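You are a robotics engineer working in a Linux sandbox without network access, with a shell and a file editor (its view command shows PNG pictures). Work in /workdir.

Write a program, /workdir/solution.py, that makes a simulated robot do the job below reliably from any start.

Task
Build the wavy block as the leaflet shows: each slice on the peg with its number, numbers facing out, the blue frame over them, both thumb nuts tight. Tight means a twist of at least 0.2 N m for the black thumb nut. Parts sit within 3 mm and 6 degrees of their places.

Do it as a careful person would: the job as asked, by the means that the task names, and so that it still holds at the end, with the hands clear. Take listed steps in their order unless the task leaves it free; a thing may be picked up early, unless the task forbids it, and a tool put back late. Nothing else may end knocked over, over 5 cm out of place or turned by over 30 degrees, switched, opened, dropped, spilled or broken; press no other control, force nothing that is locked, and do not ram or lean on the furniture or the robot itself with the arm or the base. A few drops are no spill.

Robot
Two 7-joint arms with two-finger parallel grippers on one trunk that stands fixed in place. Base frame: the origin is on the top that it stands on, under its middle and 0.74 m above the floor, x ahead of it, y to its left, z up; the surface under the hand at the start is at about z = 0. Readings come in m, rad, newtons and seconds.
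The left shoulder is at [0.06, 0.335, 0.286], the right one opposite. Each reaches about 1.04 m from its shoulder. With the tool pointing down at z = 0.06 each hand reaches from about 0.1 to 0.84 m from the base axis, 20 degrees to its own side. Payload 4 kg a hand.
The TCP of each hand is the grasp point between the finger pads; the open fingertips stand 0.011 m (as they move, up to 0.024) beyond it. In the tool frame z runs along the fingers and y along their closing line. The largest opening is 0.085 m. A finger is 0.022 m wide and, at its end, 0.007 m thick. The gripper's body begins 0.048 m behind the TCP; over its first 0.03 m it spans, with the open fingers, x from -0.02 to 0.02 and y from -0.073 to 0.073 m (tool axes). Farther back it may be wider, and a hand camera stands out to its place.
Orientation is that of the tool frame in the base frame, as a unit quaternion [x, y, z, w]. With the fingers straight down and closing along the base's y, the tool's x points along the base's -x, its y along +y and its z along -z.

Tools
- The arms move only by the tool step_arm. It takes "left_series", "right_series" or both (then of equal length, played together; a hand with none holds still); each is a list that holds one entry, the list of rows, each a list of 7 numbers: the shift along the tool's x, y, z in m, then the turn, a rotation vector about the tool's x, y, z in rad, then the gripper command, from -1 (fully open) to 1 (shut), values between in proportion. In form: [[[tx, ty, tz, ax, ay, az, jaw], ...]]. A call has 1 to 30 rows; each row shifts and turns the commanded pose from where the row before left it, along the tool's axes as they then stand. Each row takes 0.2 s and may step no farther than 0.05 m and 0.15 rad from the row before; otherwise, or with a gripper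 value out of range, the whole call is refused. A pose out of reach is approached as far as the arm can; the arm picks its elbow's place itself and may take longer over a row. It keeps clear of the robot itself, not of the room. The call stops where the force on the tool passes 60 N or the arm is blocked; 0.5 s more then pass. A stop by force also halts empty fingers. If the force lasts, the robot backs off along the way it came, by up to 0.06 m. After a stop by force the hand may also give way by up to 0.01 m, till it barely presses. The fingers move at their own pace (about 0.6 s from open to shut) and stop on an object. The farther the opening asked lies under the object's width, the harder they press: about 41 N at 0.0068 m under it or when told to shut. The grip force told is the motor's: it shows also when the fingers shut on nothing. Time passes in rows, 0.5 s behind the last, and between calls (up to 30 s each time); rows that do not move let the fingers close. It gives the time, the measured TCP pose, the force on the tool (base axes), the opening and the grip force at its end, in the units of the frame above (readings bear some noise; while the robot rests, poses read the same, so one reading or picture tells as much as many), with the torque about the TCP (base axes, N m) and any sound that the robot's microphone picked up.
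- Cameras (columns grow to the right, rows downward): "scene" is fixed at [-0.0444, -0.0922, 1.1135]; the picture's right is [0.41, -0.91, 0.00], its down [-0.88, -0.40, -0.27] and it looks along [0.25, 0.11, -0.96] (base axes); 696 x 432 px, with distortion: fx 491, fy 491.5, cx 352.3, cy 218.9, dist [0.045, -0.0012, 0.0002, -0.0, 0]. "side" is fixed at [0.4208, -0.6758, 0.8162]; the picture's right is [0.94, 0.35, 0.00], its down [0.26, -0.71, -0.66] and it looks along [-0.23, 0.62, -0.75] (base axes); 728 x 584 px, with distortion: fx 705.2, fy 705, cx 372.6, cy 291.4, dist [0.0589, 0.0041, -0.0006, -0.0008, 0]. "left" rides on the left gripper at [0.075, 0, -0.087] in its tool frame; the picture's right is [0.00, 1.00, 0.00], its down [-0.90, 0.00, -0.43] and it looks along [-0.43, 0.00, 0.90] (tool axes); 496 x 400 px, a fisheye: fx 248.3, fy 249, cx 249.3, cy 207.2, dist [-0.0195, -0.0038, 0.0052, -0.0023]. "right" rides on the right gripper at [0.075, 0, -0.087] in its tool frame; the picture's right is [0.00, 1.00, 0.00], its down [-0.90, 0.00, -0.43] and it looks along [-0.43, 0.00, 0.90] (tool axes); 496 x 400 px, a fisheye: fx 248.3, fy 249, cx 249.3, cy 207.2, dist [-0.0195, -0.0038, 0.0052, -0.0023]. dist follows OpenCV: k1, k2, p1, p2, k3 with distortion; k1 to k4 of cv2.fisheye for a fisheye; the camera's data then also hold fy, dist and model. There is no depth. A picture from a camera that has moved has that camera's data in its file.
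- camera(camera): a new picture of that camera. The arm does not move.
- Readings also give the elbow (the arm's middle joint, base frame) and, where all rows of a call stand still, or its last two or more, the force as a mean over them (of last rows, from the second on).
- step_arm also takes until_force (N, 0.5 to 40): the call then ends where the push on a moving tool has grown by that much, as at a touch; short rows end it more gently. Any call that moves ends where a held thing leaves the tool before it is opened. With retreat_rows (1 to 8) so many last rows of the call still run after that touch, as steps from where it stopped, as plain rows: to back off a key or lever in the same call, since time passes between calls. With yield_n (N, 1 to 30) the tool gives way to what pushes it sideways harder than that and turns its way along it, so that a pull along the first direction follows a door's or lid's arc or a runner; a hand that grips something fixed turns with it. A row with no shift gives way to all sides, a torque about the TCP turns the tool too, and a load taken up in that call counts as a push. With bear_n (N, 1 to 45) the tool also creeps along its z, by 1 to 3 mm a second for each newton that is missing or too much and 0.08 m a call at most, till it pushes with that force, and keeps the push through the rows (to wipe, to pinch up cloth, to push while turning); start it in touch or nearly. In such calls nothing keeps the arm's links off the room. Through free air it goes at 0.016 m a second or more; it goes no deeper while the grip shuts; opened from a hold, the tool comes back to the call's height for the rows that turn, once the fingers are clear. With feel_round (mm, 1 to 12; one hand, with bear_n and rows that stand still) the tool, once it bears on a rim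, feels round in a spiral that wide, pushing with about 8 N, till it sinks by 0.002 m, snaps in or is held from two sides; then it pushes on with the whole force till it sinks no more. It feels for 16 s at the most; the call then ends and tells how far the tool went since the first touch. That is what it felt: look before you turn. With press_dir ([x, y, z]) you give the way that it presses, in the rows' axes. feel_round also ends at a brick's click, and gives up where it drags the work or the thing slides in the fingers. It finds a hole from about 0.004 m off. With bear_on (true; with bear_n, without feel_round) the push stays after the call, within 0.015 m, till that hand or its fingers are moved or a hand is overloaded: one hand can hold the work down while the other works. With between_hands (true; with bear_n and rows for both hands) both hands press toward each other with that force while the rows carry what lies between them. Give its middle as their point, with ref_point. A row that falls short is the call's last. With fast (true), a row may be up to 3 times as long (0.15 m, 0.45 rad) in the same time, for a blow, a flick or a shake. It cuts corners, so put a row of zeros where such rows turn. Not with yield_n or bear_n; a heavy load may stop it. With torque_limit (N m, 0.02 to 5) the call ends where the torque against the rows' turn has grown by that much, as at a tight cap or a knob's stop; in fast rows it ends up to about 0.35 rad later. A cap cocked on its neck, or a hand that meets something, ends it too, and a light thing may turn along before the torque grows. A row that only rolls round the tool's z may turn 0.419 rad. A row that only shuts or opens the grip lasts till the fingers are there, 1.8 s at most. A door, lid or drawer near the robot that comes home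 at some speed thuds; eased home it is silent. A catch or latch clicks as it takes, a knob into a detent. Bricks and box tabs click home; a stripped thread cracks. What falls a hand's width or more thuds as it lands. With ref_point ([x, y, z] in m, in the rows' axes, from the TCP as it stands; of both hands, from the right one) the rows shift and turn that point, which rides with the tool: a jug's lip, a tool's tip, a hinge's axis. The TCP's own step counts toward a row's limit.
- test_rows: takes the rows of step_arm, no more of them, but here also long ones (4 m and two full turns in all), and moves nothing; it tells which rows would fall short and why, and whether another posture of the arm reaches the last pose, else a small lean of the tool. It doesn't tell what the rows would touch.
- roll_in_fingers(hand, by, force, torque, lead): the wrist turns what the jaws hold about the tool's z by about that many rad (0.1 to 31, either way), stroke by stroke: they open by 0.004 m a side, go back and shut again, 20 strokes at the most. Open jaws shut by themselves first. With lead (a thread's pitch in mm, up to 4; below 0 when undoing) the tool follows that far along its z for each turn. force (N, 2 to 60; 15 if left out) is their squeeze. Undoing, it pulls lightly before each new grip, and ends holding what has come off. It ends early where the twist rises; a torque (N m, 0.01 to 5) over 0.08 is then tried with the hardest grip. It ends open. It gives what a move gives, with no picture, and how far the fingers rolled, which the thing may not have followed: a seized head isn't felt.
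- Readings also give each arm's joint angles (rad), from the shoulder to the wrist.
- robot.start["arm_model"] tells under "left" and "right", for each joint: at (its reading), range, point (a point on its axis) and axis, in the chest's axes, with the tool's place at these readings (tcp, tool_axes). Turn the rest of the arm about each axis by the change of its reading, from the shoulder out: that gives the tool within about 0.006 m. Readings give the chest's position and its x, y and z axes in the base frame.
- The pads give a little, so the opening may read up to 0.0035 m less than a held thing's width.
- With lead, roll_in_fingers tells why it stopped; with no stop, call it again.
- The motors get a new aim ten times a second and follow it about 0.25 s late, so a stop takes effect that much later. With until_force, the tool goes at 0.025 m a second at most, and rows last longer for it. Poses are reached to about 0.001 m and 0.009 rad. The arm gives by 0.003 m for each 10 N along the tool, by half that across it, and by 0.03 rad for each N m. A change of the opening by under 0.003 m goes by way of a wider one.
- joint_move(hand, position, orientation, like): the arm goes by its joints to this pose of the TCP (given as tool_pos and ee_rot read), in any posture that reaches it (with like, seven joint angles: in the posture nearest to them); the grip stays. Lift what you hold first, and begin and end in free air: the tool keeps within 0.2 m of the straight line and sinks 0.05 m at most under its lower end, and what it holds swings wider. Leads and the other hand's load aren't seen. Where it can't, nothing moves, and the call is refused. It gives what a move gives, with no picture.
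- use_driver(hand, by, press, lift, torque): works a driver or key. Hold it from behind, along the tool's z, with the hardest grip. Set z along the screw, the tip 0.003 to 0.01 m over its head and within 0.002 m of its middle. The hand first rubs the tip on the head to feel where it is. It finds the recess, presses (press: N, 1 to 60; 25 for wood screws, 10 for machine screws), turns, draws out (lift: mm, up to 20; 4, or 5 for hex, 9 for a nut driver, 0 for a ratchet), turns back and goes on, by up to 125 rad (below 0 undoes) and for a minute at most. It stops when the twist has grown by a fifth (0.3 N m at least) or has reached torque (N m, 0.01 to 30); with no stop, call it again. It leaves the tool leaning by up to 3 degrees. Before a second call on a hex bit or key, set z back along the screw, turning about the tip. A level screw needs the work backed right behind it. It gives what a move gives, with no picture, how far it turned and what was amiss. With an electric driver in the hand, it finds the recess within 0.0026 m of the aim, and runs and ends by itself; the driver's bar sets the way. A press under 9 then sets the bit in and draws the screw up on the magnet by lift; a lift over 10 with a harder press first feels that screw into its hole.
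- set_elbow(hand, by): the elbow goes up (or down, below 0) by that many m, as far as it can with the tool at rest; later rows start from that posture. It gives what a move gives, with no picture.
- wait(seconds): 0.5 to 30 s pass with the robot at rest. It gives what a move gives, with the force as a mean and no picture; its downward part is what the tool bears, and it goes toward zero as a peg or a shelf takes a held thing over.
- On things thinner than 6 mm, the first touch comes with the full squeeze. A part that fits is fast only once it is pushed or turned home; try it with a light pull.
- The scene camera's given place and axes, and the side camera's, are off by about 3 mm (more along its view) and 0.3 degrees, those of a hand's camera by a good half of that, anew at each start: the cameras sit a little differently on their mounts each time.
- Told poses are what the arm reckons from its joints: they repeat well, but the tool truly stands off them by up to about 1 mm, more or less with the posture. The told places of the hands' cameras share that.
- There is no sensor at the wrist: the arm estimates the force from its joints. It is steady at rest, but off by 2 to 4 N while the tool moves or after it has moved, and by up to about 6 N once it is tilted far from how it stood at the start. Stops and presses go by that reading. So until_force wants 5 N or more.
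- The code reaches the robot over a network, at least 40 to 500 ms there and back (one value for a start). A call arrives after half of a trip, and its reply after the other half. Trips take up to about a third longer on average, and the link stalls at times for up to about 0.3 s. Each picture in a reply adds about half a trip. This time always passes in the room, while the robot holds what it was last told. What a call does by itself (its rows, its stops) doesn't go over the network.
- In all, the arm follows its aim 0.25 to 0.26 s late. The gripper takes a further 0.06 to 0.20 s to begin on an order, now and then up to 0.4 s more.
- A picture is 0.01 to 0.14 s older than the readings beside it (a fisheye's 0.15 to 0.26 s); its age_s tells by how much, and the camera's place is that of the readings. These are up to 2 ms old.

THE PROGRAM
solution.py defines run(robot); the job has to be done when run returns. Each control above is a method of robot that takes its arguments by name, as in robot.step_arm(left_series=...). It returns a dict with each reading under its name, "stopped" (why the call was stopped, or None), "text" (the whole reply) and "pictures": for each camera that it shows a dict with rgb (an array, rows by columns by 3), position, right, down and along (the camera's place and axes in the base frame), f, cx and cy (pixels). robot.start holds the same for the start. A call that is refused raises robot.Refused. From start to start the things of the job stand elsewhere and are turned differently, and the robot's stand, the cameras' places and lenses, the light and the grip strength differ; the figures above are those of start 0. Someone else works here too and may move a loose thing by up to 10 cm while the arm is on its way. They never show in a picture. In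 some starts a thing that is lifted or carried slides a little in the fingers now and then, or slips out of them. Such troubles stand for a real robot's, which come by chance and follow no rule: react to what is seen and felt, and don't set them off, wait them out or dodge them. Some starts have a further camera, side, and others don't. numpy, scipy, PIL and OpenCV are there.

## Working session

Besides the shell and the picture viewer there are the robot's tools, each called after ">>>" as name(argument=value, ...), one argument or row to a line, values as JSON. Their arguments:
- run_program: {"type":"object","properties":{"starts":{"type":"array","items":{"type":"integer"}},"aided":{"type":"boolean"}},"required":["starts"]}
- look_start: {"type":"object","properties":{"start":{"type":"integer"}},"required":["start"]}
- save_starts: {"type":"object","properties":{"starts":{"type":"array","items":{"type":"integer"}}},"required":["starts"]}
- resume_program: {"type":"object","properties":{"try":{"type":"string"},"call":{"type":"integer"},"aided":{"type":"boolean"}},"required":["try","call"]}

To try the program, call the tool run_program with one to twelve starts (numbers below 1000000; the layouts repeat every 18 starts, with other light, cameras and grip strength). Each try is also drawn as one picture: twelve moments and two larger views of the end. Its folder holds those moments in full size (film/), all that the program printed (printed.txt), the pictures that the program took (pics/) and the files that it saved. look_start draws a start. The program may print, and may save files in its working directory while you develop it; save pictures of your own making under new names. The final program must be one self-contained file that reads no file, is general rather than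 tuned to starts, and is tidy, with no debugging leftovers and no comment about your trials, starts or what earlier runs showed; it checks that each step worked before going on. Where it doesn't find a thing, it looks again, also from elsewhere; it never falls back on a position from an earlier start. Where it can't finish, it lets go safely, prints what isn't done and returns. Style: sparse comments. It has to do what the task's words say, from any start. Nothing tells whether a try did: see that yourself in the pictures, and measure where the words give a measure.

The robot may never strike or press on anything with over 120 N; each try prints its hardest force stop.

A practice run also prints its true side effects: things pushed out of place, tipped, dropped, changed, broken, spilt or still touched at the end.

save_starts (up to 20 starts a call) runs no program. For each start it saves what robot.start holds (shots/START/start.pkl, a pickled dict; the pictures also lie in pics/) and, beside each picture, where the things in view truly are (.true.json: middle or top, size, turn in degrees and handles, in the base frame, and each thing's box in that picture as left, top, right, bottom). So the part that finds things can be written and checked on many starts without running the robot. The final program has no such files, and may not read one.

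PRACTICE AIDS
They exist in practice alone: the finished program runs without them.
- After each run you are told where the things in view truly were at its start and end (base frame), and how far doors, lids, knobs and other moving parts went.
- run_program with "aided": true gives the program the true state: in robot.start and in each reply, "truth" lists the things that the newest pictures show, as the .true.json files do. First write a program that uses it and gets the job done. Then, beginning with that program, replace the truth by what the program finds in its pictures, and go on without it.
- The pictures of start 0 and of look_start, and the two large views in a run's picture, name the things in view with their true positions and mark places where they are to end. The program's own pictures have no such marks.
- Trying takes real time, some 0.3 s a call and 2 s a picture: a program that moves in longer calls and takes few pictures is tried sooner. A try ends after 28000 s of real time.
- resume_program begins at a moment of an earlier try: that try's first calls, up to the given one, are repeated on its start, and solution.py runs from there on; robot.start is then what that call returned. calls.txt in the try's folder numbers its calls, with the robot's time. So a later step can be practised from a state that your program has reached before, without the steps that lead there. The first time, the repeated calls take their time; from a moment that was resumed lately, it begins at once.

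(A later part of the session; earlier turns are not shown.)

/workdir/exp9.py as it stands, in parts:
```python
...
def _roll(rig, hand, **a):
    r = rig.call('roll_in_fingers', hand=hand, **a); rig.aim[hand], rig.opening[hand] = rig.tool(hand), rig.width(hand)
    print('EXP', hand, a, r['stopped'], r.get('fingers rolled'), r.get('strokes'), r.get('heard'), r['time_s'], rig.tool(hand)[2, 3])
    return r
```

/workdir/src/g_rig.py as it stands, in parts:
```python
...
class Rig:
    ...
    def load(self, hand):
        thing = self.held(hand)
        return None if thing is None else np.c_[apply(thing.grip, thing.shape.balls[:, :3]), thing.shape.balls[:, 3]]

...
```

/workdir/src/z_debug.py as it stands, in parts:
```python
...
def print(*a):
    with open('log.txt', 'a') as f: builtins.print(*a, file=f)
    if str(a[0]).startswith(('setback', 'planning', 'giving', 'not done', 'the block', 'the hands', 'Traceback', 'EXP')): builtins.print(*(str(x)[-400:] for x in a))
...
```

```bash
cd /workdir; for d in runs/025_* runs/028_*; do echo "== $d"; grep "roll_in_fingers" $d/log.txt | sed -E "s/ +#[0-9]+ [0-9.]+ roll_in_fingers //; s/p=\[[^]]*, ([0-9.]+)\]/z=\1/; s/F=\[[^]]*\]//; s/the twist at the wrist rose to the torque asked for/TORQUE/; s/'fingers rolled'/r/; s/'strokes'/s/; s/'torque'/T/; s/'force'/F/; s/, 'lead': 1.0//" | cut -c1-200; done
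```

```text
== runs/025_start42
right {T: 0.3, 'by': 31, F: 20} z=0.0624  w=0.038 q7=-2.971  {r: 14.137, s: 6}
right {T: 0.3, 'by': 31, F: 20} z=0.0623  w=0.0384 q7=-3.018  {r: 15.708, s: 6}
right {T: 0.3, 'by': 31, F: 20} z=0.0639  w=0.0384 q7=-0.927 TORQUE {r: 7.4, s: 5}
right {T: 0.4, 'by': 4, F: 60} z=0.0609  w=0.038 q7=-1.124 TORQUE {r: 0.017, s: 2}
left {T: 0.3, 'by': 31, F: 20} z=0.062  w=0.038 q7=2.936  {r: 14.137, s: 6}
left {T: 0.3, 'by': 31, F: 20} z=0.0627  w=0.0388 q7=1.747  {r: 14.382, s: 7}
left {T: 0.3, 'by': 31, F: 20} z=0.0634  w=0.0392 q7=0.019 TORQUE {r: 1.99, s: 3}
left {T: 0.4, 'by': 4, F: 60} z=0.0604  w=0.0388 q7=2.616  {r: 3.997, s: 3}
left {T: 0.3, 'by': 4, F: 60} z=0.0615  w=0.0392 q7=-0.276 TORQUE {r: 0.262, s: 2}
== runs/025_start43
left {T: 0.3, 'by': 31, F: 20} z=0.0621  w=0.038 q7=2.951  {r: 14.835, s: 6}
left {T: 0.3, 'by': 31, F: 20} z=0.0621  w=0.0385 q7=2.789  {r: 15.533, s: 6}
left {T: 0.3, 'by': 31, F: 20} z=0.0631  w=0.0385 q7=0.316 TORQUE {r: 6.964, s: 5}
left {T: 0.4, 'by': 4, F: 60} z=0.0607  w=0.0385 q7=0.503 TORQUE {r: 0.035, s: 2}
right {T: 0.3, 'by': 31, F: 20} z=0.0623  w=0.038 q7=-2.882  {r: 13.963, s: 5}
right {T: 0.3, 'by': 31, F: 20} z=0.0605  w=0.0385 q7=-1.456  {r: 14.102, s: 7}
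right {T: 0.3, 'by': 31, F: 20} z=0.0637  w=0.0393 q7=-0.328 TORQUE {r: 1.798, s: 4}
right {T: 0.4, 'by': 4, F: 60} z=0.0609  w=0.0385 q7=-0.15 TORQUE {r: 2.81, s: 4}
== runs/025_start44
right {T: 0.3, 'by': 31, F: 20} z=0.0615  w=0.0381 q7=-1.358  {r: 12.217, s: 5}
right {T: 0.3, 'by': 31, F: 20} z=0.063  w=0.0384 q7=-2.81  {r: 14.312, s: 6}
right {T: 0.3, 'by': 31, F: 20} z=0.063  w=0.0384 q7=-0.838 TORQUE {r: 10.996, s: 6}
right {T: 0.4, 'by': 4, F: 60} z=0.0606  w=0.0384 q7=-0.276 TORQUE {r: 2.112, s: 6}
right {T: 0.3, 'by': 31, F: 20} z=0.0607  w=0.0381 q7=-2.119  {r: 16.406, s: 6}
right {T: 0.3, 'by': 31, F: 20} z=0.0624  w=0.0384 q7=-1.361  {r: 11.397, s: 6}
right {T: 0.3, 'by': 31, F: 20} z=0.0638  w=0.0384 q7=-1.08 TORQUE {r: 2.513, s: 4}
right {T: 0.4, 'by': 4, F: 60} z=0.0607  w=0.0384 q7=-1.487 TORQUE {r: 0.611, s: 2}
== runs/025_start45
left {T: 0.3, 'by': 31, F: 20} z=0.063  w=0.0384 q7=2.815  {r: 14.137, s: 6}
left {T: 0.3, 'by': 31, F: 20} z=0.0624  w=0.0384 q7=2.827  {r: 15.708, s: 6}
left {T: 0.3, 'by': 31, F: 20} z=0.0632  w=0.0384 q7=0.604 TORQUE {r: 7.4, s: 5}
left {T: 0.4, 'by': 4, F: 60} z=0.0614  w=0.0381 q7=1.454  {r: 3.997, s: 4}
left {T: 0.3, 'by': 4, F: 60} z=0.0604  w=0.0397 q7=0.08 TORQUE {r: 1.169, s: 4}
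right {T: 0.3, 'by': 31, F: 20} z=0.0615  w=0.0384 q7=-2.951  {r: 13.788, s: 5}
right {T: 0.3, 'by': 31, F: 20} z=0.0633  w=0.0387 q7=-2.641  {r: 12.165, s: 6}
right {T: 0.3, 'by': 31, F: 20} z=0.0642  w=0.0397 q7=-0.675 TORQUE {r: 3.735, s: 4}
right {T: 0.4, 'by': 4, F: 60} z=0.0609  w=0.0384 q7=-0.037 TORQUE {r: 3.316, s: 4}
== runs/025_start46
left {T: 0.3, 'by': 31, F: 20} z=0.0619  w=0.0381 q7=2.878  {r: 14.137, s: 6}
left {T: 0.3, 'by': 31, F: 20} z=0.0595  w=0.0381 q7=2.717  {r: 15.533, s: 6}
left {T: 0.3, 'by': 31, F: 20} z=0.0638  w=0.0381 q7=0.62 TORQUE {r: 7.854, s: 5}
left {T: 0.4, 'by': 4, F: 60} z=0.061  w=0.0381 q7=0.801 TORQUE {r: 0.035, s: 2}
left {T: 0.3, 'by': 31, F: 20} z=0.0612  w=0.0381 q7=2.929  {r: 14.486, s: 6}
left {T: 0.3, 'by': 31, F: 20} z=0.0614  w=0.0381 q7=1.105  {r: 13.491, s: 7}
left {T: 0.3, 'by': 31, F: 20} z=0.0635  w=0.0381 q7=0.443 TORQUE {r: 2.112, s: 4}
left {T: 0.4, 'by': 4, F: 60} z=0.0604  w=0.0381 q7=1.044  {r: 3.997, s: 3}
left {T: 0.3, 'by': 4, F: 60} z=0.0603  w=0.0384 q7=1.07 TORQUE {r: 0.0, s: 2}
== runs/025_start47
right {T: 0.3, 'by': 31, F: 20} z=0.0625  w=0.0387 q7=-2.997  {r: 14.137, s: 6}
right {T: 0.3, 'by': 31, F: 20} z=0.0622  w=0.0387 q7=-3.032  {r: 15.708, s: 6}
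right {T: 0.3, 'by': 31, F: 20} z=0.0619  w=0.0387 q7=-1.025 TORQUE {r: 7.4, s: 5}
right {T: 0.4, 'by': 4, F: 60} z=0.0603  w=0.0393 q7=-1.353 TORQUE {r: 0.297, s: 2}
right {T: 0.3, 'by': 31, F: 20} z=0.0614  w=0.038 q7=-3.047  {r: 14.486, s: 6}
right {T: 0.3, 'by': 31, F: 20} z=0.062  w=0.0387 q7=-1.384  {r: 13.474, s: 7}
right {T: 0.3, 'by': 31, F: 20} z=0.0625  w=0.0393 q7=-0.969 TORQUE {r: 2.321, s: 4}
right {T: 0.4, 'by': 4, F: 60} z=0.0605  w=0.0384 q7=-0.915 TORQUE {r: 0.716, s: 2}
== runs/025_start48
right {T: 0.3, 'by': 31, F: 20} z=0.0626  w=0.0385 q7=-3.023  {r: 14.486, s: 6}
right {T: 0.3, 'by': 31, F: 20} z=0.0637  w=0.0385 q7=-3.072  {r: 15.708, s: 6}
right {T: 0.3, 'by': 31, F: 20} z=0.0643  w=0.0388 q7=-3.056  {r: 10.472, s: 6}
right {T: 0.4, 'by': 4, F: 60} z=0.0623  w=0.0388 q7=-1.328  {r: 3.997, s: 3}
right {T: 0.3, 'by': 4, F: 60} z=0.0606  w=0.0388 q7=-1.686 TORQUE {r: 0.384, s: 2}
left {T: 0.3, 'by': 31, F: 20} z=0.0657  w=0.0385 q7=2.775  {r: 13.788, s: 5}
left {T: 0.3, 'by': 31, F: 20} z=0.0637  w=0.0385 q7=0.464 it turns too hard, or the strokes slip, at about 0.18 N m {r: 12.689, s: 7}
left {T: 0.4, 'by': 4, F: 60} z=0.0599  w=0.0385 q7=1.196  {r: 3.997, s: 3}
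left {T: 0.3, 'by': 4, F: 60} z=0.0608  w=0.0385 q7=1.304 TORQUE {r: 0.035, s: 2}
== runs/025_start49
left {T: 0.3, 'by': 31, F: 20} z=0.0599  w=0.0384 q7=2.824  {r: 14.137, s: 6}
left {T: 0.3, 'by': 31, F: 20} z=0.0608  w=0.0384 q7=2.852  {r: 15.708, s: 6}
left {T: 0.3, 'by': 31, F: 20} z=0.0629  w=0.0389 q7=0.611  {r: 8.378, s: 6}
left {T: 0.4, 'by': 4, F: 60} z=0.0615  w=0.0391 q7=1.243  {r: 3.997, s: 3}
left {T: 0.3, 'by': 4, F: 60} z=0.0608  w=0.0396 q7=0.761 TORQUE {r: 2.409, s: 4}
left {T: 0.3, 'by': 31, F: 20} z=0.0607  w=0.0389 q7=2.868  {r: 14.661, s: 6}
left {T: 0.3, 'by': 31, F: 20} z=0.0624  w=0.0396 q7=1.873 TORQUE {r: 14.032, s: 7}
left {T: 0.4, 'by': 4, F: 60} z=0.0614  w=0.0391 q7=2.553  {r: 3.997, s: 2}
left {T: 0.3, 'by': 4, F: 60} z=0.0622  w=0.0391 q7=2.637  {r: 3.997, s: 3}
left {T: 0.3, 'by': 4, F: 60} z=0.0602  w=0.0396 q7=0.422 TORQUE {r: 0.035, s: 2}
== runs/025_start50
left {T: 0.3, 'by': 31, F: 20} z=0.0611  w=0.0381 q7=2.896  {r: 14.312, s: 6}
left {T: 0.3, 'by': 31, F: 20} z=0.0612  w=0.0381 q7=2.758  {r: 15.533, s: 6}
left {T: 0.3, 'by': 31, F: 20} z=0.0631  w=0.0384 q7=0.555 TORQUE {r: 7.418, s: 5}
left {T: 0.4, 'by': 4, F: 60} z=0.061  w=0.0384 q7=0.78 TORQUE {r: 0.017, s: 2}
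right {T: 0.3, 'by': 31, F: 20} z=0.0611  w=0.0381 q7=-2.171  {r: 16.057, s: 6}
right {T: 0.3, 'by': 31, F: 20} z=0.0634  w=0.0384 q7=-1.63  {r: 11.833, s: 6}
right {T: 0.3, 'by': 31, F: 20} z=0.0644  w=0.0384 q7=-0.723 TORQUE {r: 1.99, s: 5}
right {T: 0.4, 'by': 4, F: 60} z=0.0601  w=0.0384 q7=-0.628 TORQUE {r: 2.967, s: 4}
== runs/025_start51
left {T: 0.3, 'by': 31, F: 20} z=0.0605  w=0.0384 q7=2.923  {r: 14.835, s: 6}
left {T: 0.3, 'by': 31, F: 20} z=0.0623  w=0.0384 q7=2.791  {r: 15.533, s: 6}
left {T: 0.3, 'by': 31, F: 20} z=0.063  w=0.0379 q7=0.215 TORQUE {r: 6.964, s: 5}
left {T: 0.4, 'by': 4, F: 60} z=0.0611  w=0.0379 q7=0.37 TORQUE {r: 0.035, s: 2}
right {T: 0.3, 'by': 31, F: 20} z=0.0633  w=0.0379 q7=-2.876  {r: 13.963, s: 5}
right {T: 0.3, 'by': 31, F: 20} z=0.0637  w=0.0377 q7=-1.077  {r: 13.666, s: 7}
right {T: 0.3, 'by': 31, F: 20} z=0.0631  w=0.0389 q7=-0.236 TORQUE {r: 2.147, s: 5}
right {T: 0.4, 'by': 4, F: 60} z=0.0609  w=0.0389 q7=-0.955  {r: 3.997, s: 4}
right {T: 0.3, 'by': 4, F: 60} z=0.0606  w=0.0396 q7=-1.007 TORQUE {r: 0.017, s: 2}
== runs/025_start52
left {T: 0.3, 'by': 31, F: 20} z=0.062  w=0.038 q7=2.817  {r: 14.137, s: 6}
left {T: 0.3, 'by': 31, F: 20} z=0.0611  w=0.038 q7=2.819  {r: 15.708, s: 6}
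left {T: 0.3, 'by': 31, F: 20} z=0.0618  w=0.0383 q7=0.604 TORQUE {r: 7.4, s: 5}
left {T: 0.4, 'by': 4, F: 60} z=0.0604  w=0.0383 q7=0.78 TORQUE {r: 0.017, s: 2}
left {T: 0.3, 'by': 31, F: 20} z=0.0611  w=0.0383 q7=2.866  {r: 14.661, s: 6}
left {T: 0.3, 'by': 31, F: 20} z=0.0622  w=0.0389 q7=1.243  {r: 13.666, s: 7}
left {T: 0.3, 'by': 31, F: 20} z=0.0637  w=0.0393 q7=0.426 TORQUE {r: 1.937, s: 4}
left {T: 0.4, 'by': 4, F: 60} z=0.0607  w=0.0383 q7=-0.033 TORQUE {r: 3.334, s: 4}
== runs/025_start53
right {T: 0.3, 'by': 31, F: 20} z=0.0619  w=0.0387 q7=-3.012  {r: 14.137, s: 6}
right {T: 0.3, 'by': 31, F: 20} z=0.0619  w=0.0395 q7=-3.047  {r: 15.708, s: 6}
right {T: 0.3, 'by': 31, F: 20} z=0.0634  w=0.0395 q7=-0.899 TORQUE {r: 7.418, s: 5}
right {T: 0.4, 'by': 4, F: 60} z=0.0613  w=0.0393 q7=-1.543  {r: 3.997, s: 3}
right {T: 0.3, 'by': 4, F: 60} z=0.06  w=0.0395 q7=-1.874 TORQUE {r: 0.367, s: 2}
left {T: 0.3, 'by': 31, F: 20} z=0.0627  w=0.0385 q7=2.911  {r: 14.137, s: 6}
left {T: 0.3, 'by': 31, F: 20} z=0.0623  w=0.0385 q7=1.213 it turns too hard, or the strokes slip, at about 0.20 N m {r: 13.404, s: 7}
left {T: 0.4, 'by': 4, F: 60} z=0.0604  w=0.0385 q7=0.803 TORQUE {r: 3.648, s: 4}
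== runs/028_start66
right {T: 0.3, 'by': 31, F: 20} z=0.063  w=0.0384 q7=-3.025  {r: 14.486, s: 6}
right {T: 0.3, 'by': 31, F: 20} z=0.0623  w=0.0384 q7=-3.061  {r: 15.708, s: 6}
right {T: 0.3, 'by': 31, F: 20} z=0.0646  w=0.0384 q7=-0.744 TORQUE {r: 6.946, s: 5}
right {T: 0.4, 'by': 4, F: 60} z=0.061  w=0.0388 q7=-1.326  {r: 3.997, s: 3}
right {T: 0.3, 'by': 4, F: 60} z=0.0611  w=0.0384 q7=-1.691 TORQUE {r: 0.384, s: 2}
left {T: 0.3, 'by': 31, F: 20} z=0.0626  w=0.0384 q7=2.773  {r: 13.788, s: 5}
left {T: 0.3, 'by': 31, F: 20} z=0.0633  w=0.0384 q7=0.929  {r: 13.666, s: 7}
left {T: 0.3, 'by': 31, F: 20} z=0.064  w=0.0384 q7=1.143 TORQUE {r: 2.304, s: 5}
left {T: 0.4, 'by': 4, F: 60} z=0.0611  w=0.0384 q7=1.887  {r: 3.997, s: 3}
left {T: 0.3, 'by': 4, F: 60} z=0.0603  w=0.0384 q7=1.991 TORQUE {r: 0.035, s: 2}
== runs/028_start67
left {T: 0.3, 'by': 31, F: 20} z=0.062  w=0.0381 q7=2.815  {r: 14.137, s: 6}
left {T: 0.3, 'by': 31, F: 20} z=0.0616  w=0.0384 q7=2.843  {r: 15.708, s: 6}
left {T: 0.3, 'by': 31, F: 20} z=0.0633  w=0.0384 q7=0.632 TORQUE {r: 7.418, s: 5}
left {T: 0.4, 'by': 4, F: 60} z=0.0611  w=0.0384 q7=0.84 TORQUE {r: 0.017, s: 2}
left {T: 0.3, 'by': 31, F: 20} z=0.0622  w=0.0384 q7=2.894  {r: 14.661, s: 6}
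left {T: 0.3, 'by': 31, F: 20} z=0.0615  w=0.0384 q7=1.218  {r: 13.666, s: 7}
left {T: 0.3, 'by': 31, F: 20} z=0.0638  w=0.0384 q7=0.707 TORQUE {r: 2.147, s: 4}
left {T: 0.4, 'by': 4, F: 60} z=0.0604  w=0.0384 q7=0.457 TORQUE {r: 0.628, s: 2}
== runs/028_start68
left {T: 0.3, 'by': 31, F: 20} z=0.0621  w=0.0381 q7=2.892  {r: 14.312, s: 6}
left {T: 0.3, 'by': 31, F: 20} z=0.0616  w=0.0381 q7=2.901  {r: 15.708, s: 6}
left {T: 0.3, 'by': 31, F: 20} z=0.0639  w=0.0381 q7=0.538 TORQUE {r: 7.226, s: 5}
left {T: 0.4, 'by': 4, F: 60} z=0.0609  w=0.0381 q7=0.716 TORQUE {r: 0.017, s: 2}
right {T: 0.3, 'by': 31, F: 20} z=0.0612  w=0.0381 q7=-2.131  {r: 12.915, s: 5}
right {T: 0.3, 'by': 31, F: 20} z=0.0625  w=0.0381 q7=-2.911  {r: 13.439, s: 5}
right {T: 0.3, 'by': 31, F: 20} z=0.0645  w=0.0381 q7=-2.063 TORQUE {r: 5.096, s: 6}
right {T: 0.4, 'by': 4, F: 60} z=0.0609  w=0.0384 q7=-2.855  {r: 3.997, s: 3}
right {T: 0.3, 'by': 4, F: 60} z=0.0617  w=0.039 q7=0.271 TORQUE {r: 0.017, s: 2}
== runs/028_start69
left {T: 0.3, 'by': 31, F: 20} z=0.0618  w=0.0384 q7=2.946  {r: 14.835, s: 6}
left {T: 0.3, 'by': 31, F: 20} z=0.0619  w=0.0384 q7=2.784  {r: 15.533, s: 6}
left {T: 0.3, 'by': 31, F: 20} z=0.0639  w=0.0384 q7=0.271 TORQUE {r: 6.964, s: 5}
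left {T: 0.4, 'by': 4, F: 60} z=0.0605  w=0.038 q7=0.421 TORQUE {r: 0.017, s: 2}
right {T: 0.3, 'by': 31, F: 20} z=0.061  w=0.038 q7=-2.889  {r: 13.963, s: 5}
right {T: 0.3, 'by': 31, F: 20} z=0.0625  w=0.0384 q7=-1.876  {r: 14.556, s: 7}
right {T: 0.3, 'by': 31, F: 20} z=0.0642  w=0.0384 q7=-1.761 TORQUE {r: 0.908, s: 2}
right {T: 0.4, 'by': 4, F: 60} z=0.0604  w=0.038 q7=0.187 TORQUE {r: 1.815, s: 3}
== runs/028_start70
left {T: 0.3, 'by': 31, F: 20} z=0.0635  w=0.0378 q7=2.82  {r: 14.137, s: 6}
left {T: 0.3, 'by': 31, F: 20} z=0.0627  w=0.0378 q7=2.824  {r: 15.708, s: 6}
left {T: 0.3, 'by': 31, F: 20} z=0.0625  w=0.0382 q7=0.641 TORQUE {r: 7.418, s: 5}
left {T: 0.4, 'by': 4, F: 60} z=0.0608  w=0.0378 q7=0.798 TORQUE {r: 0.035, s: 2}
left {T: 0.3, 'by': 31, F: 20} z=0.062  w=0.0382 q7=2.855  {r: 14.661, s: 6}
left {T: 0.3, 'by': 31, F: 20} z=0.0626  w=0.0398 q7=1.215  {r: 13.666, s: 7}
left {T: 0.3, 'by': 31, F: 20} z=0.0645  w=0.0382 q7=0.497 TORQUE {r: 1.92, s: 4}
left {T: 0.4, 'by': 4, F: 60} z=0.0605  w=0.0378 q7=0.728 TORQUE {r: 0.297, s: 2}
== runs/028_start71
right {T: 0.3, 'by': 31, F: 20} z=0.0638  w=0.0384 q7=-2.995  {r: 14.137, s: 6}
right {T: 0.3, 'by': 31, F: 20} z=0.0651  w=0.0384 q7=-3.051  {r: 15.708, s: 6}
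right {T: 0.3, 'by': 31, F: 20} z=0.0642  w=0.0384 q7=-0.836 TORQUE {r: 7.4, s: 5}
right {T: 0.4, 'by': 4, F: 60} z=0.0603  w=0.0384 q7=-1.059 TORQUE {r: 0.035, s: 2}
left {T: 0.3, 'by': 31, F: 20} z=0.0627  w=0.038 q7=2.754  {r: 13.963, s: 5}
left {T: 0.3, 'by': 31, F: 20} z=0.0626  w=0.0387 q7=1.007  {r: 13.666, s: 7}
left {T: 0.3, 'by': 31, F: 20} z=0.063  w=0.0384 q7=0.195 TORQUE {r: 5.253, s: 7}
left {T: 0.4, 'by': 4, F: 60} z=0.0607  w=0.0384 q7=0.248 TORQUE {r: 0.017, s: 2}
== runs/028_start72
left {T: 0.3, 'by': 31, F: 20} z=0.0626  w=0.0381 q7=2.805  {r: 14.137, s: 6}
left {T: 0.3, 'by': 31, F: 20} z=0.0612  w=0.0384 q7=2.824  {r: 15.708, s: 6}
left {T: 0.3, 'by': 31, F: 20} z=0.0646  w=0.0384 q7=0.796 TORQUE {r: 7.854, s: 5}
left {T: 0.4, 'by': 4, F: 60} z=0.0612  w=0.0384 q7=0.887 TORQUE {r: 0.017, s: 2}
right {T: 0.3, 'by': 31, F: 20} z=0.0617  w=0.0381 q7=-2.951  {r: 13.788, s: 5}
right {T: 0.3, 'by': 31, F: 20} z=0.0613  w=0.0384 q7=-2.986  {r: 12.566, s: 5}
right {T: 0.3, 'by': 31, F: 20} z=0.0638  w=0.0384 q7=-0.74 TORQUE {r: 3.246, s: 4}
right {T: 0.4, 'by': 4, F: 60} z=0.0588  w=0.0381 q7=-0.349 TORQUE {r: 2.618, s: 4}
== runs/028_start73
right {T: 0.3, 'by': 31, F: 20} z=0.0615  w=0.038 q7=-3.023  {r: 14.486, s: 6}
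right {T: 0.3, 'by': 31, F: 20} z=0.0617  w=0.038 q7=-3.075  {r: 15.708, s: 6}
right {T: 0.3, 'by': 31, F: 20} z=0.064  w=0.0384 q7=-0.944 TORQUE {r: 7.418, s: 5}
right {T: 0.4, 'by': 4, F: 60} z=0.0608  w=0.0384 q7=-1.173 TORQUE {r: 0.035, s: 2}
left {T: 0.3, 'by': 31, F: 20} z=0.0626  w=0.038 q7=2.772  {r: 13.788, s: 5}
left {T: 0.3, 'by': 31, F: 20} z=0.0624  w=0.0384 q7=1.326  {r: 14.12, s: 7}
left {T: 0.3, 'by': 31, F: 20} z=0.0631  w=0.0384 q7=0.684 TORQUE {r: 2.409, s: 4}
left {T: 0.4, 'by': 4, F: 60} z=0.0606  w=0.0384 q7=0.695 TORQUE {r: 0.82, s: 2}
== runs/028_start74
right {T: 0.3, 'by': 31, F: 20} z=0.0629  w=0.0387 q7=-2.95  {r: 14.486, s: 6}
right {T: 0.3, 'by': 31, F: 20} z=0.0607  w=0.0387 q7=-3.005  {r: 15.708, s: 6}
right {T: 0.3, 'by': 31, F: 20} z=0.0635  w=0.0384 q7=-0.684 TORQUE {r: 6.964, s: 5}
right {T: 0.4, 'by': 4, F: 60} z=0.0611  w=0.0384 q7=-0.913 TORQUE {r: 3.334, s: 4}
left {T: 0.3, 'by': 31, F: 20} z=0.0625  w=0.0384 q7=2.864  {r: 14.661, s: 6}
left {T: 0.3, 'by': 31, F: 20} z=0.0631  w=0.0387 q7=0.764 it turns too hard, or the strokes slip, at about 0.24 N m {r: 12.689, s: 7}
left {T: 0.4, 'by': 4, F: 60} z=0.0608  w=0.0393 q7=0.417 TORQUE {r: 3.578, s: 4}
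== runs/028_start75
left {T: 0.3, 'by': 31, F: 20} z=0.0614  w=0.0384 q7=2.806  {r: 14.137, s: 6}
left {T: 0.3, 'by': 31, F: 20} z=0.0618  w=0.0384 q7=2.826  {r: 15.708, s: 6}
left {T: 0.3, 'by': 31, F: 20} z=0.0634  w=0.0391 q7=0.12 TORQUE {r: 7.837, s: 6}
left {T: 0.4, 'by': 4, F: 60} z=0.0624  w=0.0394 q7=0.747  {r: 3.997, s: 3}
left {T: 0.3, 'by': 4, F: 60} z=0.0611  w=0.0381 q7=1.463  {r: 3.997, s: 4}
left {T: 0.3, 'by': 4, F: 60} z=0.0614  w=0.0391 q7=2.367  {r: 3.997, s: 4}
right {T: 0.3, 'by': 31, F: 20} z=0.062  w=0.0388 q7=-2.948  {r: 13.788, s: 5}
right {T: 0.3, 'by': 31, F: 20} z=0.0633  w=0.0394 q7=-1.45 it turns too hard, or the strokes slip, at about 0.18 N m {r: 13.422, s: 7}
right {T: 0.4, 'by': 4, F: 60} z=0.0602  w=0.0388 q7=-2.143  {r: 3.997, s: 3}
right {T: 0.3, 'by': 4, F: 60} z=0.0618  w=0.0388 q7=-3.065  {r: 3.997, s: 5}
right {T: 0.3, 'by': 4, F: 60} z=0.0614  w=0.0388 q7=-1.206  {r: 3.997, s: 3}
right {T: 0.3, 'by': 31, F: 20} z=0.0647  w=0.0388 q7=-1.794 TORQUE {r: 7.33, s: 4}
right {T: 0.4, 'by': 4, F: 60} z=0.0621  w=0.0391 q7=-2.674  {r: 3.997, s: 2}
right {T: 0.3, 'by': 4, F: 60} z=0.0607  w=0.0394 q7=0.154 TORQUE {r: 0.314, s: 2}
== runs/028_start76
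right {T: 0.3, 'by': 31, F: 20} z=0.0615  w=0.0382 q7=-2.939  {r: 14.486, s: 6}
right {T: 0.3, 'by': 31, F: 20} z=0.0618  w=0.0385 q7=-2.995  {r: 15.708, s: 6}
right {T: 0.3, 'by': 31, F: 20} z=0.0622  w=0.0385 q7=-0.731 TORQUE {r: 6.964, s: 5}
right {T: 0.4, 'by': 4, F: 60} z=0.0606  w=0.0385 q7=-1.03 TORQUE {r: 0.332, s: 2}
left {T: 0.3, 'by': 31, F: 20} z=0.0621  w=0.0382 q7=2.841  {r: 14.661, s: 6}
left {T: 0.3, 'by': 31, F: 20} z=0.0616  w=0.0389 q7=1.216  {r: 13.666, s: 7}
left {T: 0.3, 'by': 31, F: 20} z=0.0641  w=0.0389 q7=0.393 TORQUE {r: 5.079, s: 7}
left {T: 0.4, 'by': 4, F: 60} z=0.0622  w=0.0389 q7=0.452 TORQUE {r: 3.176, s: 5}
== runs/028_start77
left {T: 0.3, 'by': 31, F: 20} z=0.0631  w=0.0387 q7=2.81  {r: 14.137, s: 6}
left {T: 0.3, 'by': 31, F: 20} z=0.0627  w=0.0387 q7=2.836  {r: 15.708, s: 6}
left {T: 0.3, 'by': 31, F: 20} z=0.0638  w=0.0387 q7=0.84 TORQUE {r: 7.854, s: 5}
left {T: 0.4, 'by': 4, F: 60} z=0.0607  w=0.0385 q7=0.998 TORQUE {r: 0.035, s: 2}
left {T: 0.3, 'by': 31, F: 20} z=0.0617  w=0.038 q7=2.869  {r: 14.661, s: 6}
left {T: 0.3, 'by': 31, F: 20} z=0.0631  w=0.0377 q7=1.197  {r: 13.666, s: 7}
left {T: 0.3, 'by': 31, F: 20} z=0.0632  w=0.0385 q7=0.468 TORQUE {r: 2.74, s: 4}
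left {T: 0.4, 'by': 4, F: 60} z=0.0604  w=0.0385 q7=0.518 TORQUE {r: 0.017, s: 2}
```

```bash
cd /workdir; for f in exp11.py exp11c.py exp10.py exp9.py exp8.py exp_resume.py; do echo "=== $f"; head -60 $f; done; ls runs | tr '\n' ' '
```

```text
=== exp11.py
def _trace(rig, hand, jaw, n, step=0.012):
    robot = rig.robot
    robot.step_arm(**{hand + '_series': [[[0, 0, 0, 0, 0, 0, jaw]]]})
    M = []
    for i in range(n):
        r = robot.step_arm(**{hand + '_series': [[[0, 0, 0, 0, 0, step, jaw]]]})
        rig.state.update(r); M.append(r[hand + '_moment'][2])
    rig.aim[hand] = rig.tool(hand)
    return np.array(M)
def _undo(job):
    rig = job.rig
    for nut in [t for t in job.scene.of('nut') if t.home is not None]:
        placings = {hand: job.planner.placing(hand, nut, [nut.home]) for hand in HANDS}
        hand = min(HANDS, key=lambda h: placings[h][0]); job.adopt(hand)
        q = placings[hand][1].copy(); q[6] += 1.6 * rig.arms[hand].signs[6]
        rig.go(hand, q, NUT_OPENING)
        rig.line(hand, tool_down(apply(job.plate.T @ nut.home, Z * 0.0275), yaw_of(rig.tool(hand))), step=0.005, until_force=10)
        base = _trace(rig, hand, rig.jaw(hand), 14, -0.012)[4:].mean()
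        M = _trace(rig, hand, 1.0, 40, -0.012)
        after = _trace(rig, hand, rig.jaw(hand), 14, -0.012)[4:].mean()
        print('EXP undo', hand, nut.T[:2, 3], 'base %.2f %.2f' % (base, after), 'by fours', (M.reshape(-1, 4).mean(1) - (base + after) / 2).round(2))
        rig.line(hand, raised(rig.aim[hand], HOVER))
def run(robot):
    job = _restore(robot, _which(robot))
    _rest(job)
    _undo(job)
=== exp11c.py
_CANDIDATES = ['/workdir/runs/018_start30/p090.pkl', '/workdir/runs/018_start38/p086.pkl', '/workdir/runs/018_start41/p092.pkl']
=== exp10.py
def _trace(rig, hand, jaw, n, step=0.012):
    robot = rig.robot
    robot.step_arm(**{hand + '_series': [[[0, 0, 0, 0, 0, 0, jaw]]]})
    M, W = [], []
    for i in range(n):
        r = robot.step_arm(**{hand + '_series': [[[0, 0, 0, 0, 0, step, jaw]]]})
        rig.state.update(r); M.append(r[hand + '_moment'][2]); W.append(rig.width(hand))
    rig.aim[hand] = rig.tool(hand)
    return np.array(M), np.array(W)
def run(robot):
    def act(job, rig, hand, down):
        if job.first: job.first = False; return
        global NUT_STANDOFF
        base = _trace(rig, hand, rig.jaw(hand), 20)[0][4:].mean()
        for NUT_STANDOFF in (0.031, 0.027, 0.029, 0.033, 0.026):
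            down(); z = rig.tool(hand)[2, 3]
            M, W = _trace(rig, hand, 1.0, 54)
            after = _trace(rig, hand, rig.jaw(hand), 16)[0][4:].mean()
            b, base = (base + after) / 2, after
            print('EXP', hand, NUT_STANDOFF, 'z', z, rig.tool(hand)[2, 3], 'base %.2f' % b, 'mean %.3f' % (M[2:].mean() - b), 'by sixes', (M.reshape(-1, 6).mean(1) - b).round(2), 'w', W.min(), W.max())
            print('   M', ' '.join('%.2f' % m for m in M - b)); print('   W', ' '.join('%.1f' % w for w in W * 1000))
    Job.first = True
    _each(robot, act)
=== exp9.py
import glob
def _each(robot, act):
    fs = [sorted(glob.glob(f'/workdir/runs/018_start{s}/p*.pkl'))[-1] for s in range(30, 42)]
    f = min(fs, key=lambda f: abs(pickle.load(open(f, 'rb'))['state']['time_s'] - robot.start['time_s']))
    job = _restore(robot, f); rig = job.rig
    nuts = [t for t in job.scene.of('nut') if t.home is not None]
    nuts.sort(key=lambda t: min(np.linalg.norm(rig.tool(h)[:2, 3] - t.T[:2, 3]) for h in HANDS))
    for nut in nuts:
        placings = {hand: job.planner.placing(hand, nut, [nut.home]) for hand in HANDS}
        hand = min(HANDS, key=lambda h: placings[h][0]); job.adopt(hand)
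        for h in HANDS: rig.line(h, raised(rig.aim[h], max(0.16 - rig.tool(h)[2, 3], 0)))
        rig.go(hand, placings[hand][1], NUT_OPENING)
        seat = job.plate.T @ nut.home
        down = lambda: rig.line(hand, tool_down(apply(seat, Z * NUT_STANDOFF), yaw_of(rig.tool(hand))), step=0.005, until_force=10)
        down(); act(job, rig, hand, down)
        rig.aim[hand] = rig.tool(hand)
        rig.line(hand, raised(rig.aim[hand], HOVER))
def _roll(rig, hand, **a):
    r = rig.call('roll_in_fingers', hand=hand, **a); rig.aim[hand], rig.opening[hand] = rig.tool(hand), rig.width(hand)
    print('EXP', hand, a, r['stopped'], r.get('fingers rolled'), r.get('strokes'), r.get('heard'), r['time_s'], rig.tool(hand)[2, 3])
    return r
=== exp8.py
import glob
def run(robot):
    fs = [sorted(glob.glob(f'/workdir/runs/018_start{s}/p*.pkl'))[-1] for s in range(30, 42)]
    f = min(fs, key=lambda f: abs(pickle.load(open(f, 'rb'))['state']['time_s'] - robot.start['time_s']))
    job = _restore(robot, f); rig = job.rig
    nuts = [t for t in job.scene.of('nut') if t.home is not None]
    nuts.sort(key=lambda t: min(np.linalg.norm(rig.tool(h)[:2, 3] - t.T[:2, 3]) for h in HANDS))
    for nut in nuts:
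        placings = {hand: job.planner.placing(hand, nut, [nut.home]) for hand in HANDS}
        hand = min(HANDS, key=lambda h: placings[h][0]); job.adopt(hand)
        for h in HANDS: rig.line(h, raised(rig.aim[h], max(0.16 - rig.tool(h)[2, 3], 0)))
        rig.go(hand, placings[hand][1], NUT_OPENING)
        seat = job.plate.T @ nut.home
        rig.line(hand, tool_down(apply(seat, Z * NUT_STANDOFF), yaw_of(rig.tool(hand))), step=0.005, until_force=10)
        out = []
        for jaw, n in ((rig.jaw(hand), 30), (1.0, 50), (rig.jaw(hand), 30)):
            robot.step_arm(**{hand + '_series': [[[0, 0, 0, 0, 0, 0, jaw]]]})
            M, Yw = [], []
            for i in range(n):
                r = robot.step_arm(**{hand + '_series': [[[0, 0, 0, 0, 0, 0.012, jaw]]]})
                rig.state.update(r); M.append(r[hand + '_moment'][2]); Yw.append(yaw_of(rig.tool(hand)))
            out.append(np.array(M)); print('EXP', hand, 'jaw', round(jaw, 2), 'turned', round(wrap(Yw[0] - Yw[-1]), 3), 'M', ' '.join('%.2f' % m for m in M))
        base = np.r_[out[0][5:], out[2][5:]].mean()
        print('EXP nut at', nut.T[:2, 3], 'base %.3f' % base, 'std %.3f' % out[0].std(), 'by tens', (out[1].reshape(-1, 10).mean(1) - base).round(2))
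        rig.aim[hand] = rig.tool(hand)
        rig.line(hand, raised(rig.aim[hand], HOVER))
=== exp_resume.py
import glob
def _restore(robot, f):
    rec = pickle.load(open(f, 'rb'))
    now = dict(robot.start)
    class R2:
        Refused = robot.Refused
        start = {**rec['state'], **now}
        def __getattr__(_, n): return getattr(robot, n)
    job = Job(R2()); sc, rig = job.scene, job.rig
    SH = {'plate': PLATE, 'leaflet': LEAFLET, 'frame': FRAME, 'nut': NUT}
    for d in rec['things']:
        t = Thing(d['kind'], SLICES[d['shape']] if d['kind'] == 'slice' else SH[d['kind']], d['T'])
        t.number, t.hand, t.grip, t.home, t.blur, t.votes = d['number'], d['hand'], d['grip'], d['home'], d['blur'], d['votes']
        t.hold = d['hold'] and Grasp(*d['hold']); sc.things.append(t)
        if t.kind == 'nut' and t.home is not None: job.tight.add(t)
    sc.table, sc.bare, sc.fallen = rec["table"], rec["bare"], rec["fallen"]
    for g in sorted(glob.glob(f[:-7] + "*.pkl")):
        if g <= f:
            r = pickle.load(open(g, "rb")); p = Picture(r["data"], r["balls"], r["hand"]); p.T = r["T"]; sc.measure_table(p)
    sc.number_slices()
    rig.mount, job.plate_for = rec['mount'], rec['plate_for']
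    rig.opening = {h: 0.0 if rig.held(h) else rig.width(h) for h in HANDS}
    _n[1] = rec['call']; _n[0] = 500
    print('EXP resumed at', rec['call'], rec['state']['time_s'], now['time_s'])
    return job
def _rest(job, count=99):
    todo = [(job.add_slice, n) for n in SLICES if not any(t.number == n and t.home is not None for t in job.scene.things)]
    todo += [(job.add_frame,)] * (not any(t.home is not None for t in job.scene.of('frame'))) + [(job.add_nuts,)]
    try:
        for step in todo[:count]: job.persist(*step)
    except (Trouble, Hopeless) as e: print(f'giving up: {e}')
    except Exception: print(traceback.format_exc())
    print('not done:', job.undone())
def _which(robot):
    f = min(_CANDIDATES, key=lambda f: abs(pickle.load(open(f, 'rb'))['state']['time_s'] - robot.start['time_s']))
    print('EXP record', f)
    return f
002_start0 003_start0 004_start0 005_start0 006_start0 007_start0 007_start2 008_start0 008_start1 008_start3 008_start4 008_start5 008_start6 009_start5 010_start5 011_start18 011_start19 011_start20 011_start21 011_start22 011_start23 011_start24 011_start25 011_start26 011_start27 011_start28 011_start29 012_start0 012_start11 012_start2 012_start3 012_start6 012_start7 013_start0 013_start1 013_start3 013_start4 013_start5 013_start8 014_start1 015_start1 016_start1 017_start5 018_start30 018_start31 018_start32 018_start33 018_start34 018_start35 018_start36 018_start37 018_start38 018_start39 018_start40 018_start41 019_start38 020_start31 021_start31 022_start41 023_start41 024_start30 025_start42 025_start43 025_start44 025_start45 025_start46 025_start47 025_start48 025_start49 025_start50 025_start51 025_start52 025_start53 026_start54 026_start55 026_start56 026_start57 026_start58 026_start59 026_start60 026_start61 026_start62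 026_start63 026_start64 026_start65 027_start61 027_start62 028_start66 028_start67 028_start68 028_start69 028_start70 028_start71 028_start72 028_start73 028_start74 028_start75 028_start76 028_start77 
```

```bash
cd /workdir; cat src/z_debug.py; ls shots/0/pics 2>/dev/null; python3 -c "
import json,glob
f=glob.glob('shots/0/pics/*scene*.true.json')[0]
d=json.load(open(f))
print(json.dumps(d)[:3000])"
```

```text
import pickle, time, traceback
np.set_printoptions(precision=4, suppress=True, linewidth=220)
_read, _call = Rig.read, Rig.call
import builtins
def print(*a):
    with open('log.txt', 'a') as f: builtins.print(*a, file=f)
    if str(a[0]).startswith(('setback', 'planning', 'giving', 'not done', 'the block', 'the hands', 'Traceback', 'EXP')): builtins.print(*(str(x)[-400:] for x in a))
_n = [0, 0]
def _mm(T):
    v = untwist(T); return f'[{v[0]*1e3:.1f} {v[1]*1e3:.1f} {v[2]*1e3:.1f} | {np.degrees(v[3]):.1f} {np.degrees(v[4]):.1f} {np.degrees(v[5]):.1f}]'
def _things(sc):
    return [dict(kind=t.kind, number=t.number, T=t.T, hand=t.hand, grip=t.grip, home=t.home, blur=t.blur, votes=t.votes.copy(), hold=t.hold and tuple(t.hold),
                 shape=next((n for n in SLICES if SLICES[n] is t.shape), None)) for t in sc.things]
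def _dread(self, camera, data):
    p = _read(self, camera, data)
    _n[0] += 1
    pickle.dump(dict(data=data, balls=p.balls, hand=p.hand, T=p.T, state={k: v for k, v in self.state.items() if k not in ('pictures',)}, aim=self.aim, mount=self.mount, opening=self.opening,
                     things=_things(self.scene), table=self.scene.table, bare=self.scene.bare, seen=self.scene.seen, clutter=self.scene.clutter, fallen=self.scene.fallen, call=_n[1], plate_for=_job[0].plate_for if _job else {}), open(f'p{_n[0]:03d}.pkl', 'wb'))
    print(f'   picture p{_n[0]:03d} {camera} (#{_n[1]}) cpu={time.process_time():.0f}')
    return p
def _dcall(self, control, **a):
    _n[1] += 1
    robot = self.robot
    class Spy:
        Refused = robot.Refused
        def __getattr__(_, name):
            def f(**a):
                try: r = getattr(robot, name)(**a)
                except robot.Refused as e:
                    print(f'   REFUSED {name} {e}'); _n[1] -= 1; raise
                h = a.get('hand') or ('left' if 'left_series' in a else 'right')
                if control != 'camera':
                    extra = {k: v for k, v in a.items() if not k.endswith('series') and k not in ('hand', 'position', 'orientation', 'like', 'ref_point')}
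                    known = ('stopped', 'text', 'time_s', 'truth', 'pictures', 'chest position', 'chest axes')
                    more = {k: v for k, v in r.items() if k not in known and not k.startswith(('left_', 'right_')) and 'joints allow' not in k}
                    print(f"   #{_n[1]} {r.get('time_s')} {control} {h} {extra or ''} p={r.get(h + '_tool_pos')} F={r.get(h + '_ft_force')} w={r.get(h + '_gripper_width')} q7={r.get(h + '_joint angles')[6]}",
                          (r['stopped'] or '').replace('the force on the tool changed by as much as was asked; the commanded pose now lies on the row', 'TOUCH')[:260], {k: v for k, v in more.items() if not k.startswith('stopped')} or '')
                return r
            return f
    self.robot = Spy()
    try: return _call(self, control, **a)
    finally: self.robot = robot
Rig.read, Rig.call = _dread, _dcall
_job = []
def _wrap(cls, name, before=None, after=None):
    f = getattr(cls, name)
    def g(self, *a, **k):
        c = before(self, *a, **k) if before else None
        r = f(self, *a, **k)
        if after: after(self, r, c, *a, **k)
        return r
    setattr(cls, name, g)
def _desc(t): return f'{t.kind}{t.number or ""}({t.T[0,3]:.3f},{t.T[1,3]:.3f},{np.degrees(yaw_of(t.T)):.0f}{"" if upright(t.T) or t.kind == "leaflet" else " LYING"})'
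_wrap(Job, '__init__', after=lambda s, r, c, *a: _job.append(s))
def _seen(s, r, c, *a, **k):
    new = [_desc(t) for t in s.things if t not in c]; gone = [_desc(t) for t in c if t not in s.things]
    if new or gone: print('     see: new', new, 'gone', gone, 'missing', s.missing())
_wrap(Hunt, 'clues', after=lambda s, r, c, p: print('     clues', [(round(float(m), 2), p[:2].round(3).tolist()) for m, p in sorted(r, key=lambda c: -c[0])[:6]]))
_wrap(Hunt, 'locate', after=lambda s, r, c, ps, p: print('LOCATED', p, r and (_desc(r), r.middle, 'tilt', np.degrees(np.arccos(r.T[2, 2])).round())))
_wrap(Scene, 'review', lambda s, *a, **k: list(s.things), _seen)
_wrap(Scene, 'see', lambda s, *a, **k: list(s.things), _seen)
def _followed(s, r, c, t, p, focus):
    if focus: print(f'     follow {_desc(t)} moved {_mm(inv(c) @ t.T)} there={t in s.things}' + (f' doubt={s.doubt(t):.2f}' if t.kind == 'slice' else ''), 'support %.2f' % _last[0])
_wrap(Scene, 'follow', lambda s, t, *a: t.T, _followed)
_wrap(Planner, 'plan', after=lambda s, p, c, t, h: print('NO PLAN' if p is None else f'PLAN {_desc(t)} {p.hand} {np.array(p.grasp.name)} final={p.final} goal={p.goal[:2,3]} q={p.pick} -> {p.place}'))
_wrap(Planner, 'pull', after=lambda s, r, c, t: print('NO PULL' if r is None else f'PULL {_desc(t)} {r[0]} tilt {np.degrees(np.arccos(-r[2][2, 2])):.0f} shift {r[3]}'))
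_wrap(Planner, 'clearing', after=lambda s, p, c, t: print('CLEARING', p and (_desc(p.thing), p.hand, p.goal[:2, 3])))
_fit, _last = fit, [0, 0]
def fit(*a, **k):
    r = _fit(*a, **k); _last[0] = r[1]; _last[1] += 1; return r
_wrap(Job, 'measure_grip', lambda s, t, p: (t.grip, _last[1]), lambda s, r, c, t, p: print(f'     grip {r} off nominal {_mm(t.hold.pose @ t.grip)} support {_last[0]:.2f} fits {_last[1] - c[1]}'))
_wrap(Job, 'plate_in', after=lambda s, r, c, p: print(f'     plate {_mm(inv(s.plate.T) @ r)} support {_last[0]:.2f}'))
_wrap(Job, 'sight', after=lambda s, r, c, t, h: print(f'     error {_mm(inv(r[0]) @ t.T)}'))
_wrap(Job, 'seat', after=lambda s, r, c, t, *a: print(f'SEATED {_desc(t)} support {_last[0]:.2f}'))
_wrap(Job, 'calibrate', after=lambda s, r, c, h: print(f'CALIBRATED {h} plate {_mm(s.plate.T)} mount {_mm(s.rig.mount[h])}'))
_find_hole = find_hole
def find_hole(*a):
    r = _find_hole(*a)
    if 0.001 < a[2][0] < 0.0075: print(f'     hole {r[0] * 1000} contrast {r[1]:.2f}')
    return r
_wrap(Job, 'nut_height', after=lambda s, r, c, *a: print(f'NUT HEIGHT {r * 1000:.1f}'))
def _swung(s, r, c, h, q):
    if np.abs(s.joints(h) - q).max() > 0.25: print('     OTHER POSTURE', q, s.joints(h))
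_wrap(Rig, 'swing', after=_swung)
_build = Job.build
def _dbuild(self):
    try: _build(self)
    except (Trouble, Hopeless): raise
    except Exception:
        print(traceback.format_exc()); raise
Job.build = _dbuild
000_left.json
000_left.png
000_left.true.json
000_right.json
000_right.png
000_right.true.json
000_scene.json
000_scene.png
000_scene.true.json
000_side.json
000_side.png
000_side.true.json
{"time_s": 0.0, "things": [{"name": "block slice", "centre": [0.488, -0.202, 0.026], "size": [0.018, 0.068, 0.051], "yaw": 75.0, "tilt": 0, "foot_top_z": [0.0, 0.051], "box": [471, 159, 497, 187]}, {"name": "block slice", "centre": [0.113, 0.08, 0.022], "size": [0.018, 0.068, 0.044], "yaw": -122.0, "tilt": 0, "foot_top_z": [0.0, 0.045], "box": [297, 254, 326, 278]}, {"name": "block slice", "centre": [0.194, -0.174, 0.029], "size": [0.018, 0.068, 0.057], "yaw": 64.0, "tilt": 0, "foot_top_z": [0.0, 0.057], "box": [413, 265, 441, 292]}, {"name": "block slice", "centre": [0.347, 0.303, 0.034], "size": [0.018, 0.068, 0.068], "yaw": -67.0, "tilt": 0, "foot_top_z": [0.0, 0.068], "box": [262, 123, 275, 158]}, {"name": "block slice", "centre": [0.435, -0.287, 0.035], "size": [0.018, 0.068, 0.07], "yaw": 168.0, "tilt": 0, "foot_top_z": [0.0, 0.07], "box": [494, 190, 530, 218]}, {"name": "block slice", "centre": [0.281, -0.225, 0.034], "size": [0.018, 0.068, 0.068], "yaw": -123.0, "tilt": 0, "foot_top_z": [0.0, 0.068], "box": [448, 239, 478, 265]}, {"name": "block slice", "centre": [0.334, 0.42, 0.029], "size": [0.018, 0.068, 0.057], "yaw": -28.0, "tilt": 0, "foot_top_z": [0.0, 0.058], "box": [212, 113, 237, 144]}, {"name": "block slice", "centre": [0.202, 0.449, 0.027], "size": [0.018, 0.068, 0.053], "yaw": 51.0, "tilt": 0, "foot_top_z": [0.0, 0.053], "box": [171, 157, 205, 181]},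 {"name": "blue clamp frame", "centre": [0.423, 0.06, 0.007], "size": [0.26, 0.076, 0.014], "yaw": -88.0, "tilt": 0, "foot_top_z": [0.0, 0.014], "box": [322, 130, 425, 182]}, {"name": "black thumb nut", "centre": [0.199, 0.213, 0.008], "size": [0.026, 0.026, 0.015], "yaw": -46.0, "tilt": 0, "foot_top_z": [0.0, 0.015], "box": [270, 205, 282, 216]}, {"name": "black thumb nut", "centre": [0.176, -0.241, 0.008], "size": [0.026, 0.026, 0.015], "yaw": -80.0, "tilt": 0, "foot_top_z": [0.0, 0.015], "box": [446, 293, 459, 305]}, {"name": "leaflet", "centre": [0.583, 0.048, 0.133], "size": [0.42, 0.193, 0.265], "yaw": -90.0, "tilt": 0, "foot_top_z": [0.0, 0.265], "box": [311, -2, 525, 168]}, {"name": "filament spool", "centre": [0.605, -0.41, 0.033], "size": [0.2, 0.2, 0.065], "yaw": 90.0, "tilt": 0, "foot_top_z": [0.0, 0.065], "box": [539, 168, 591, 205]}]}
```

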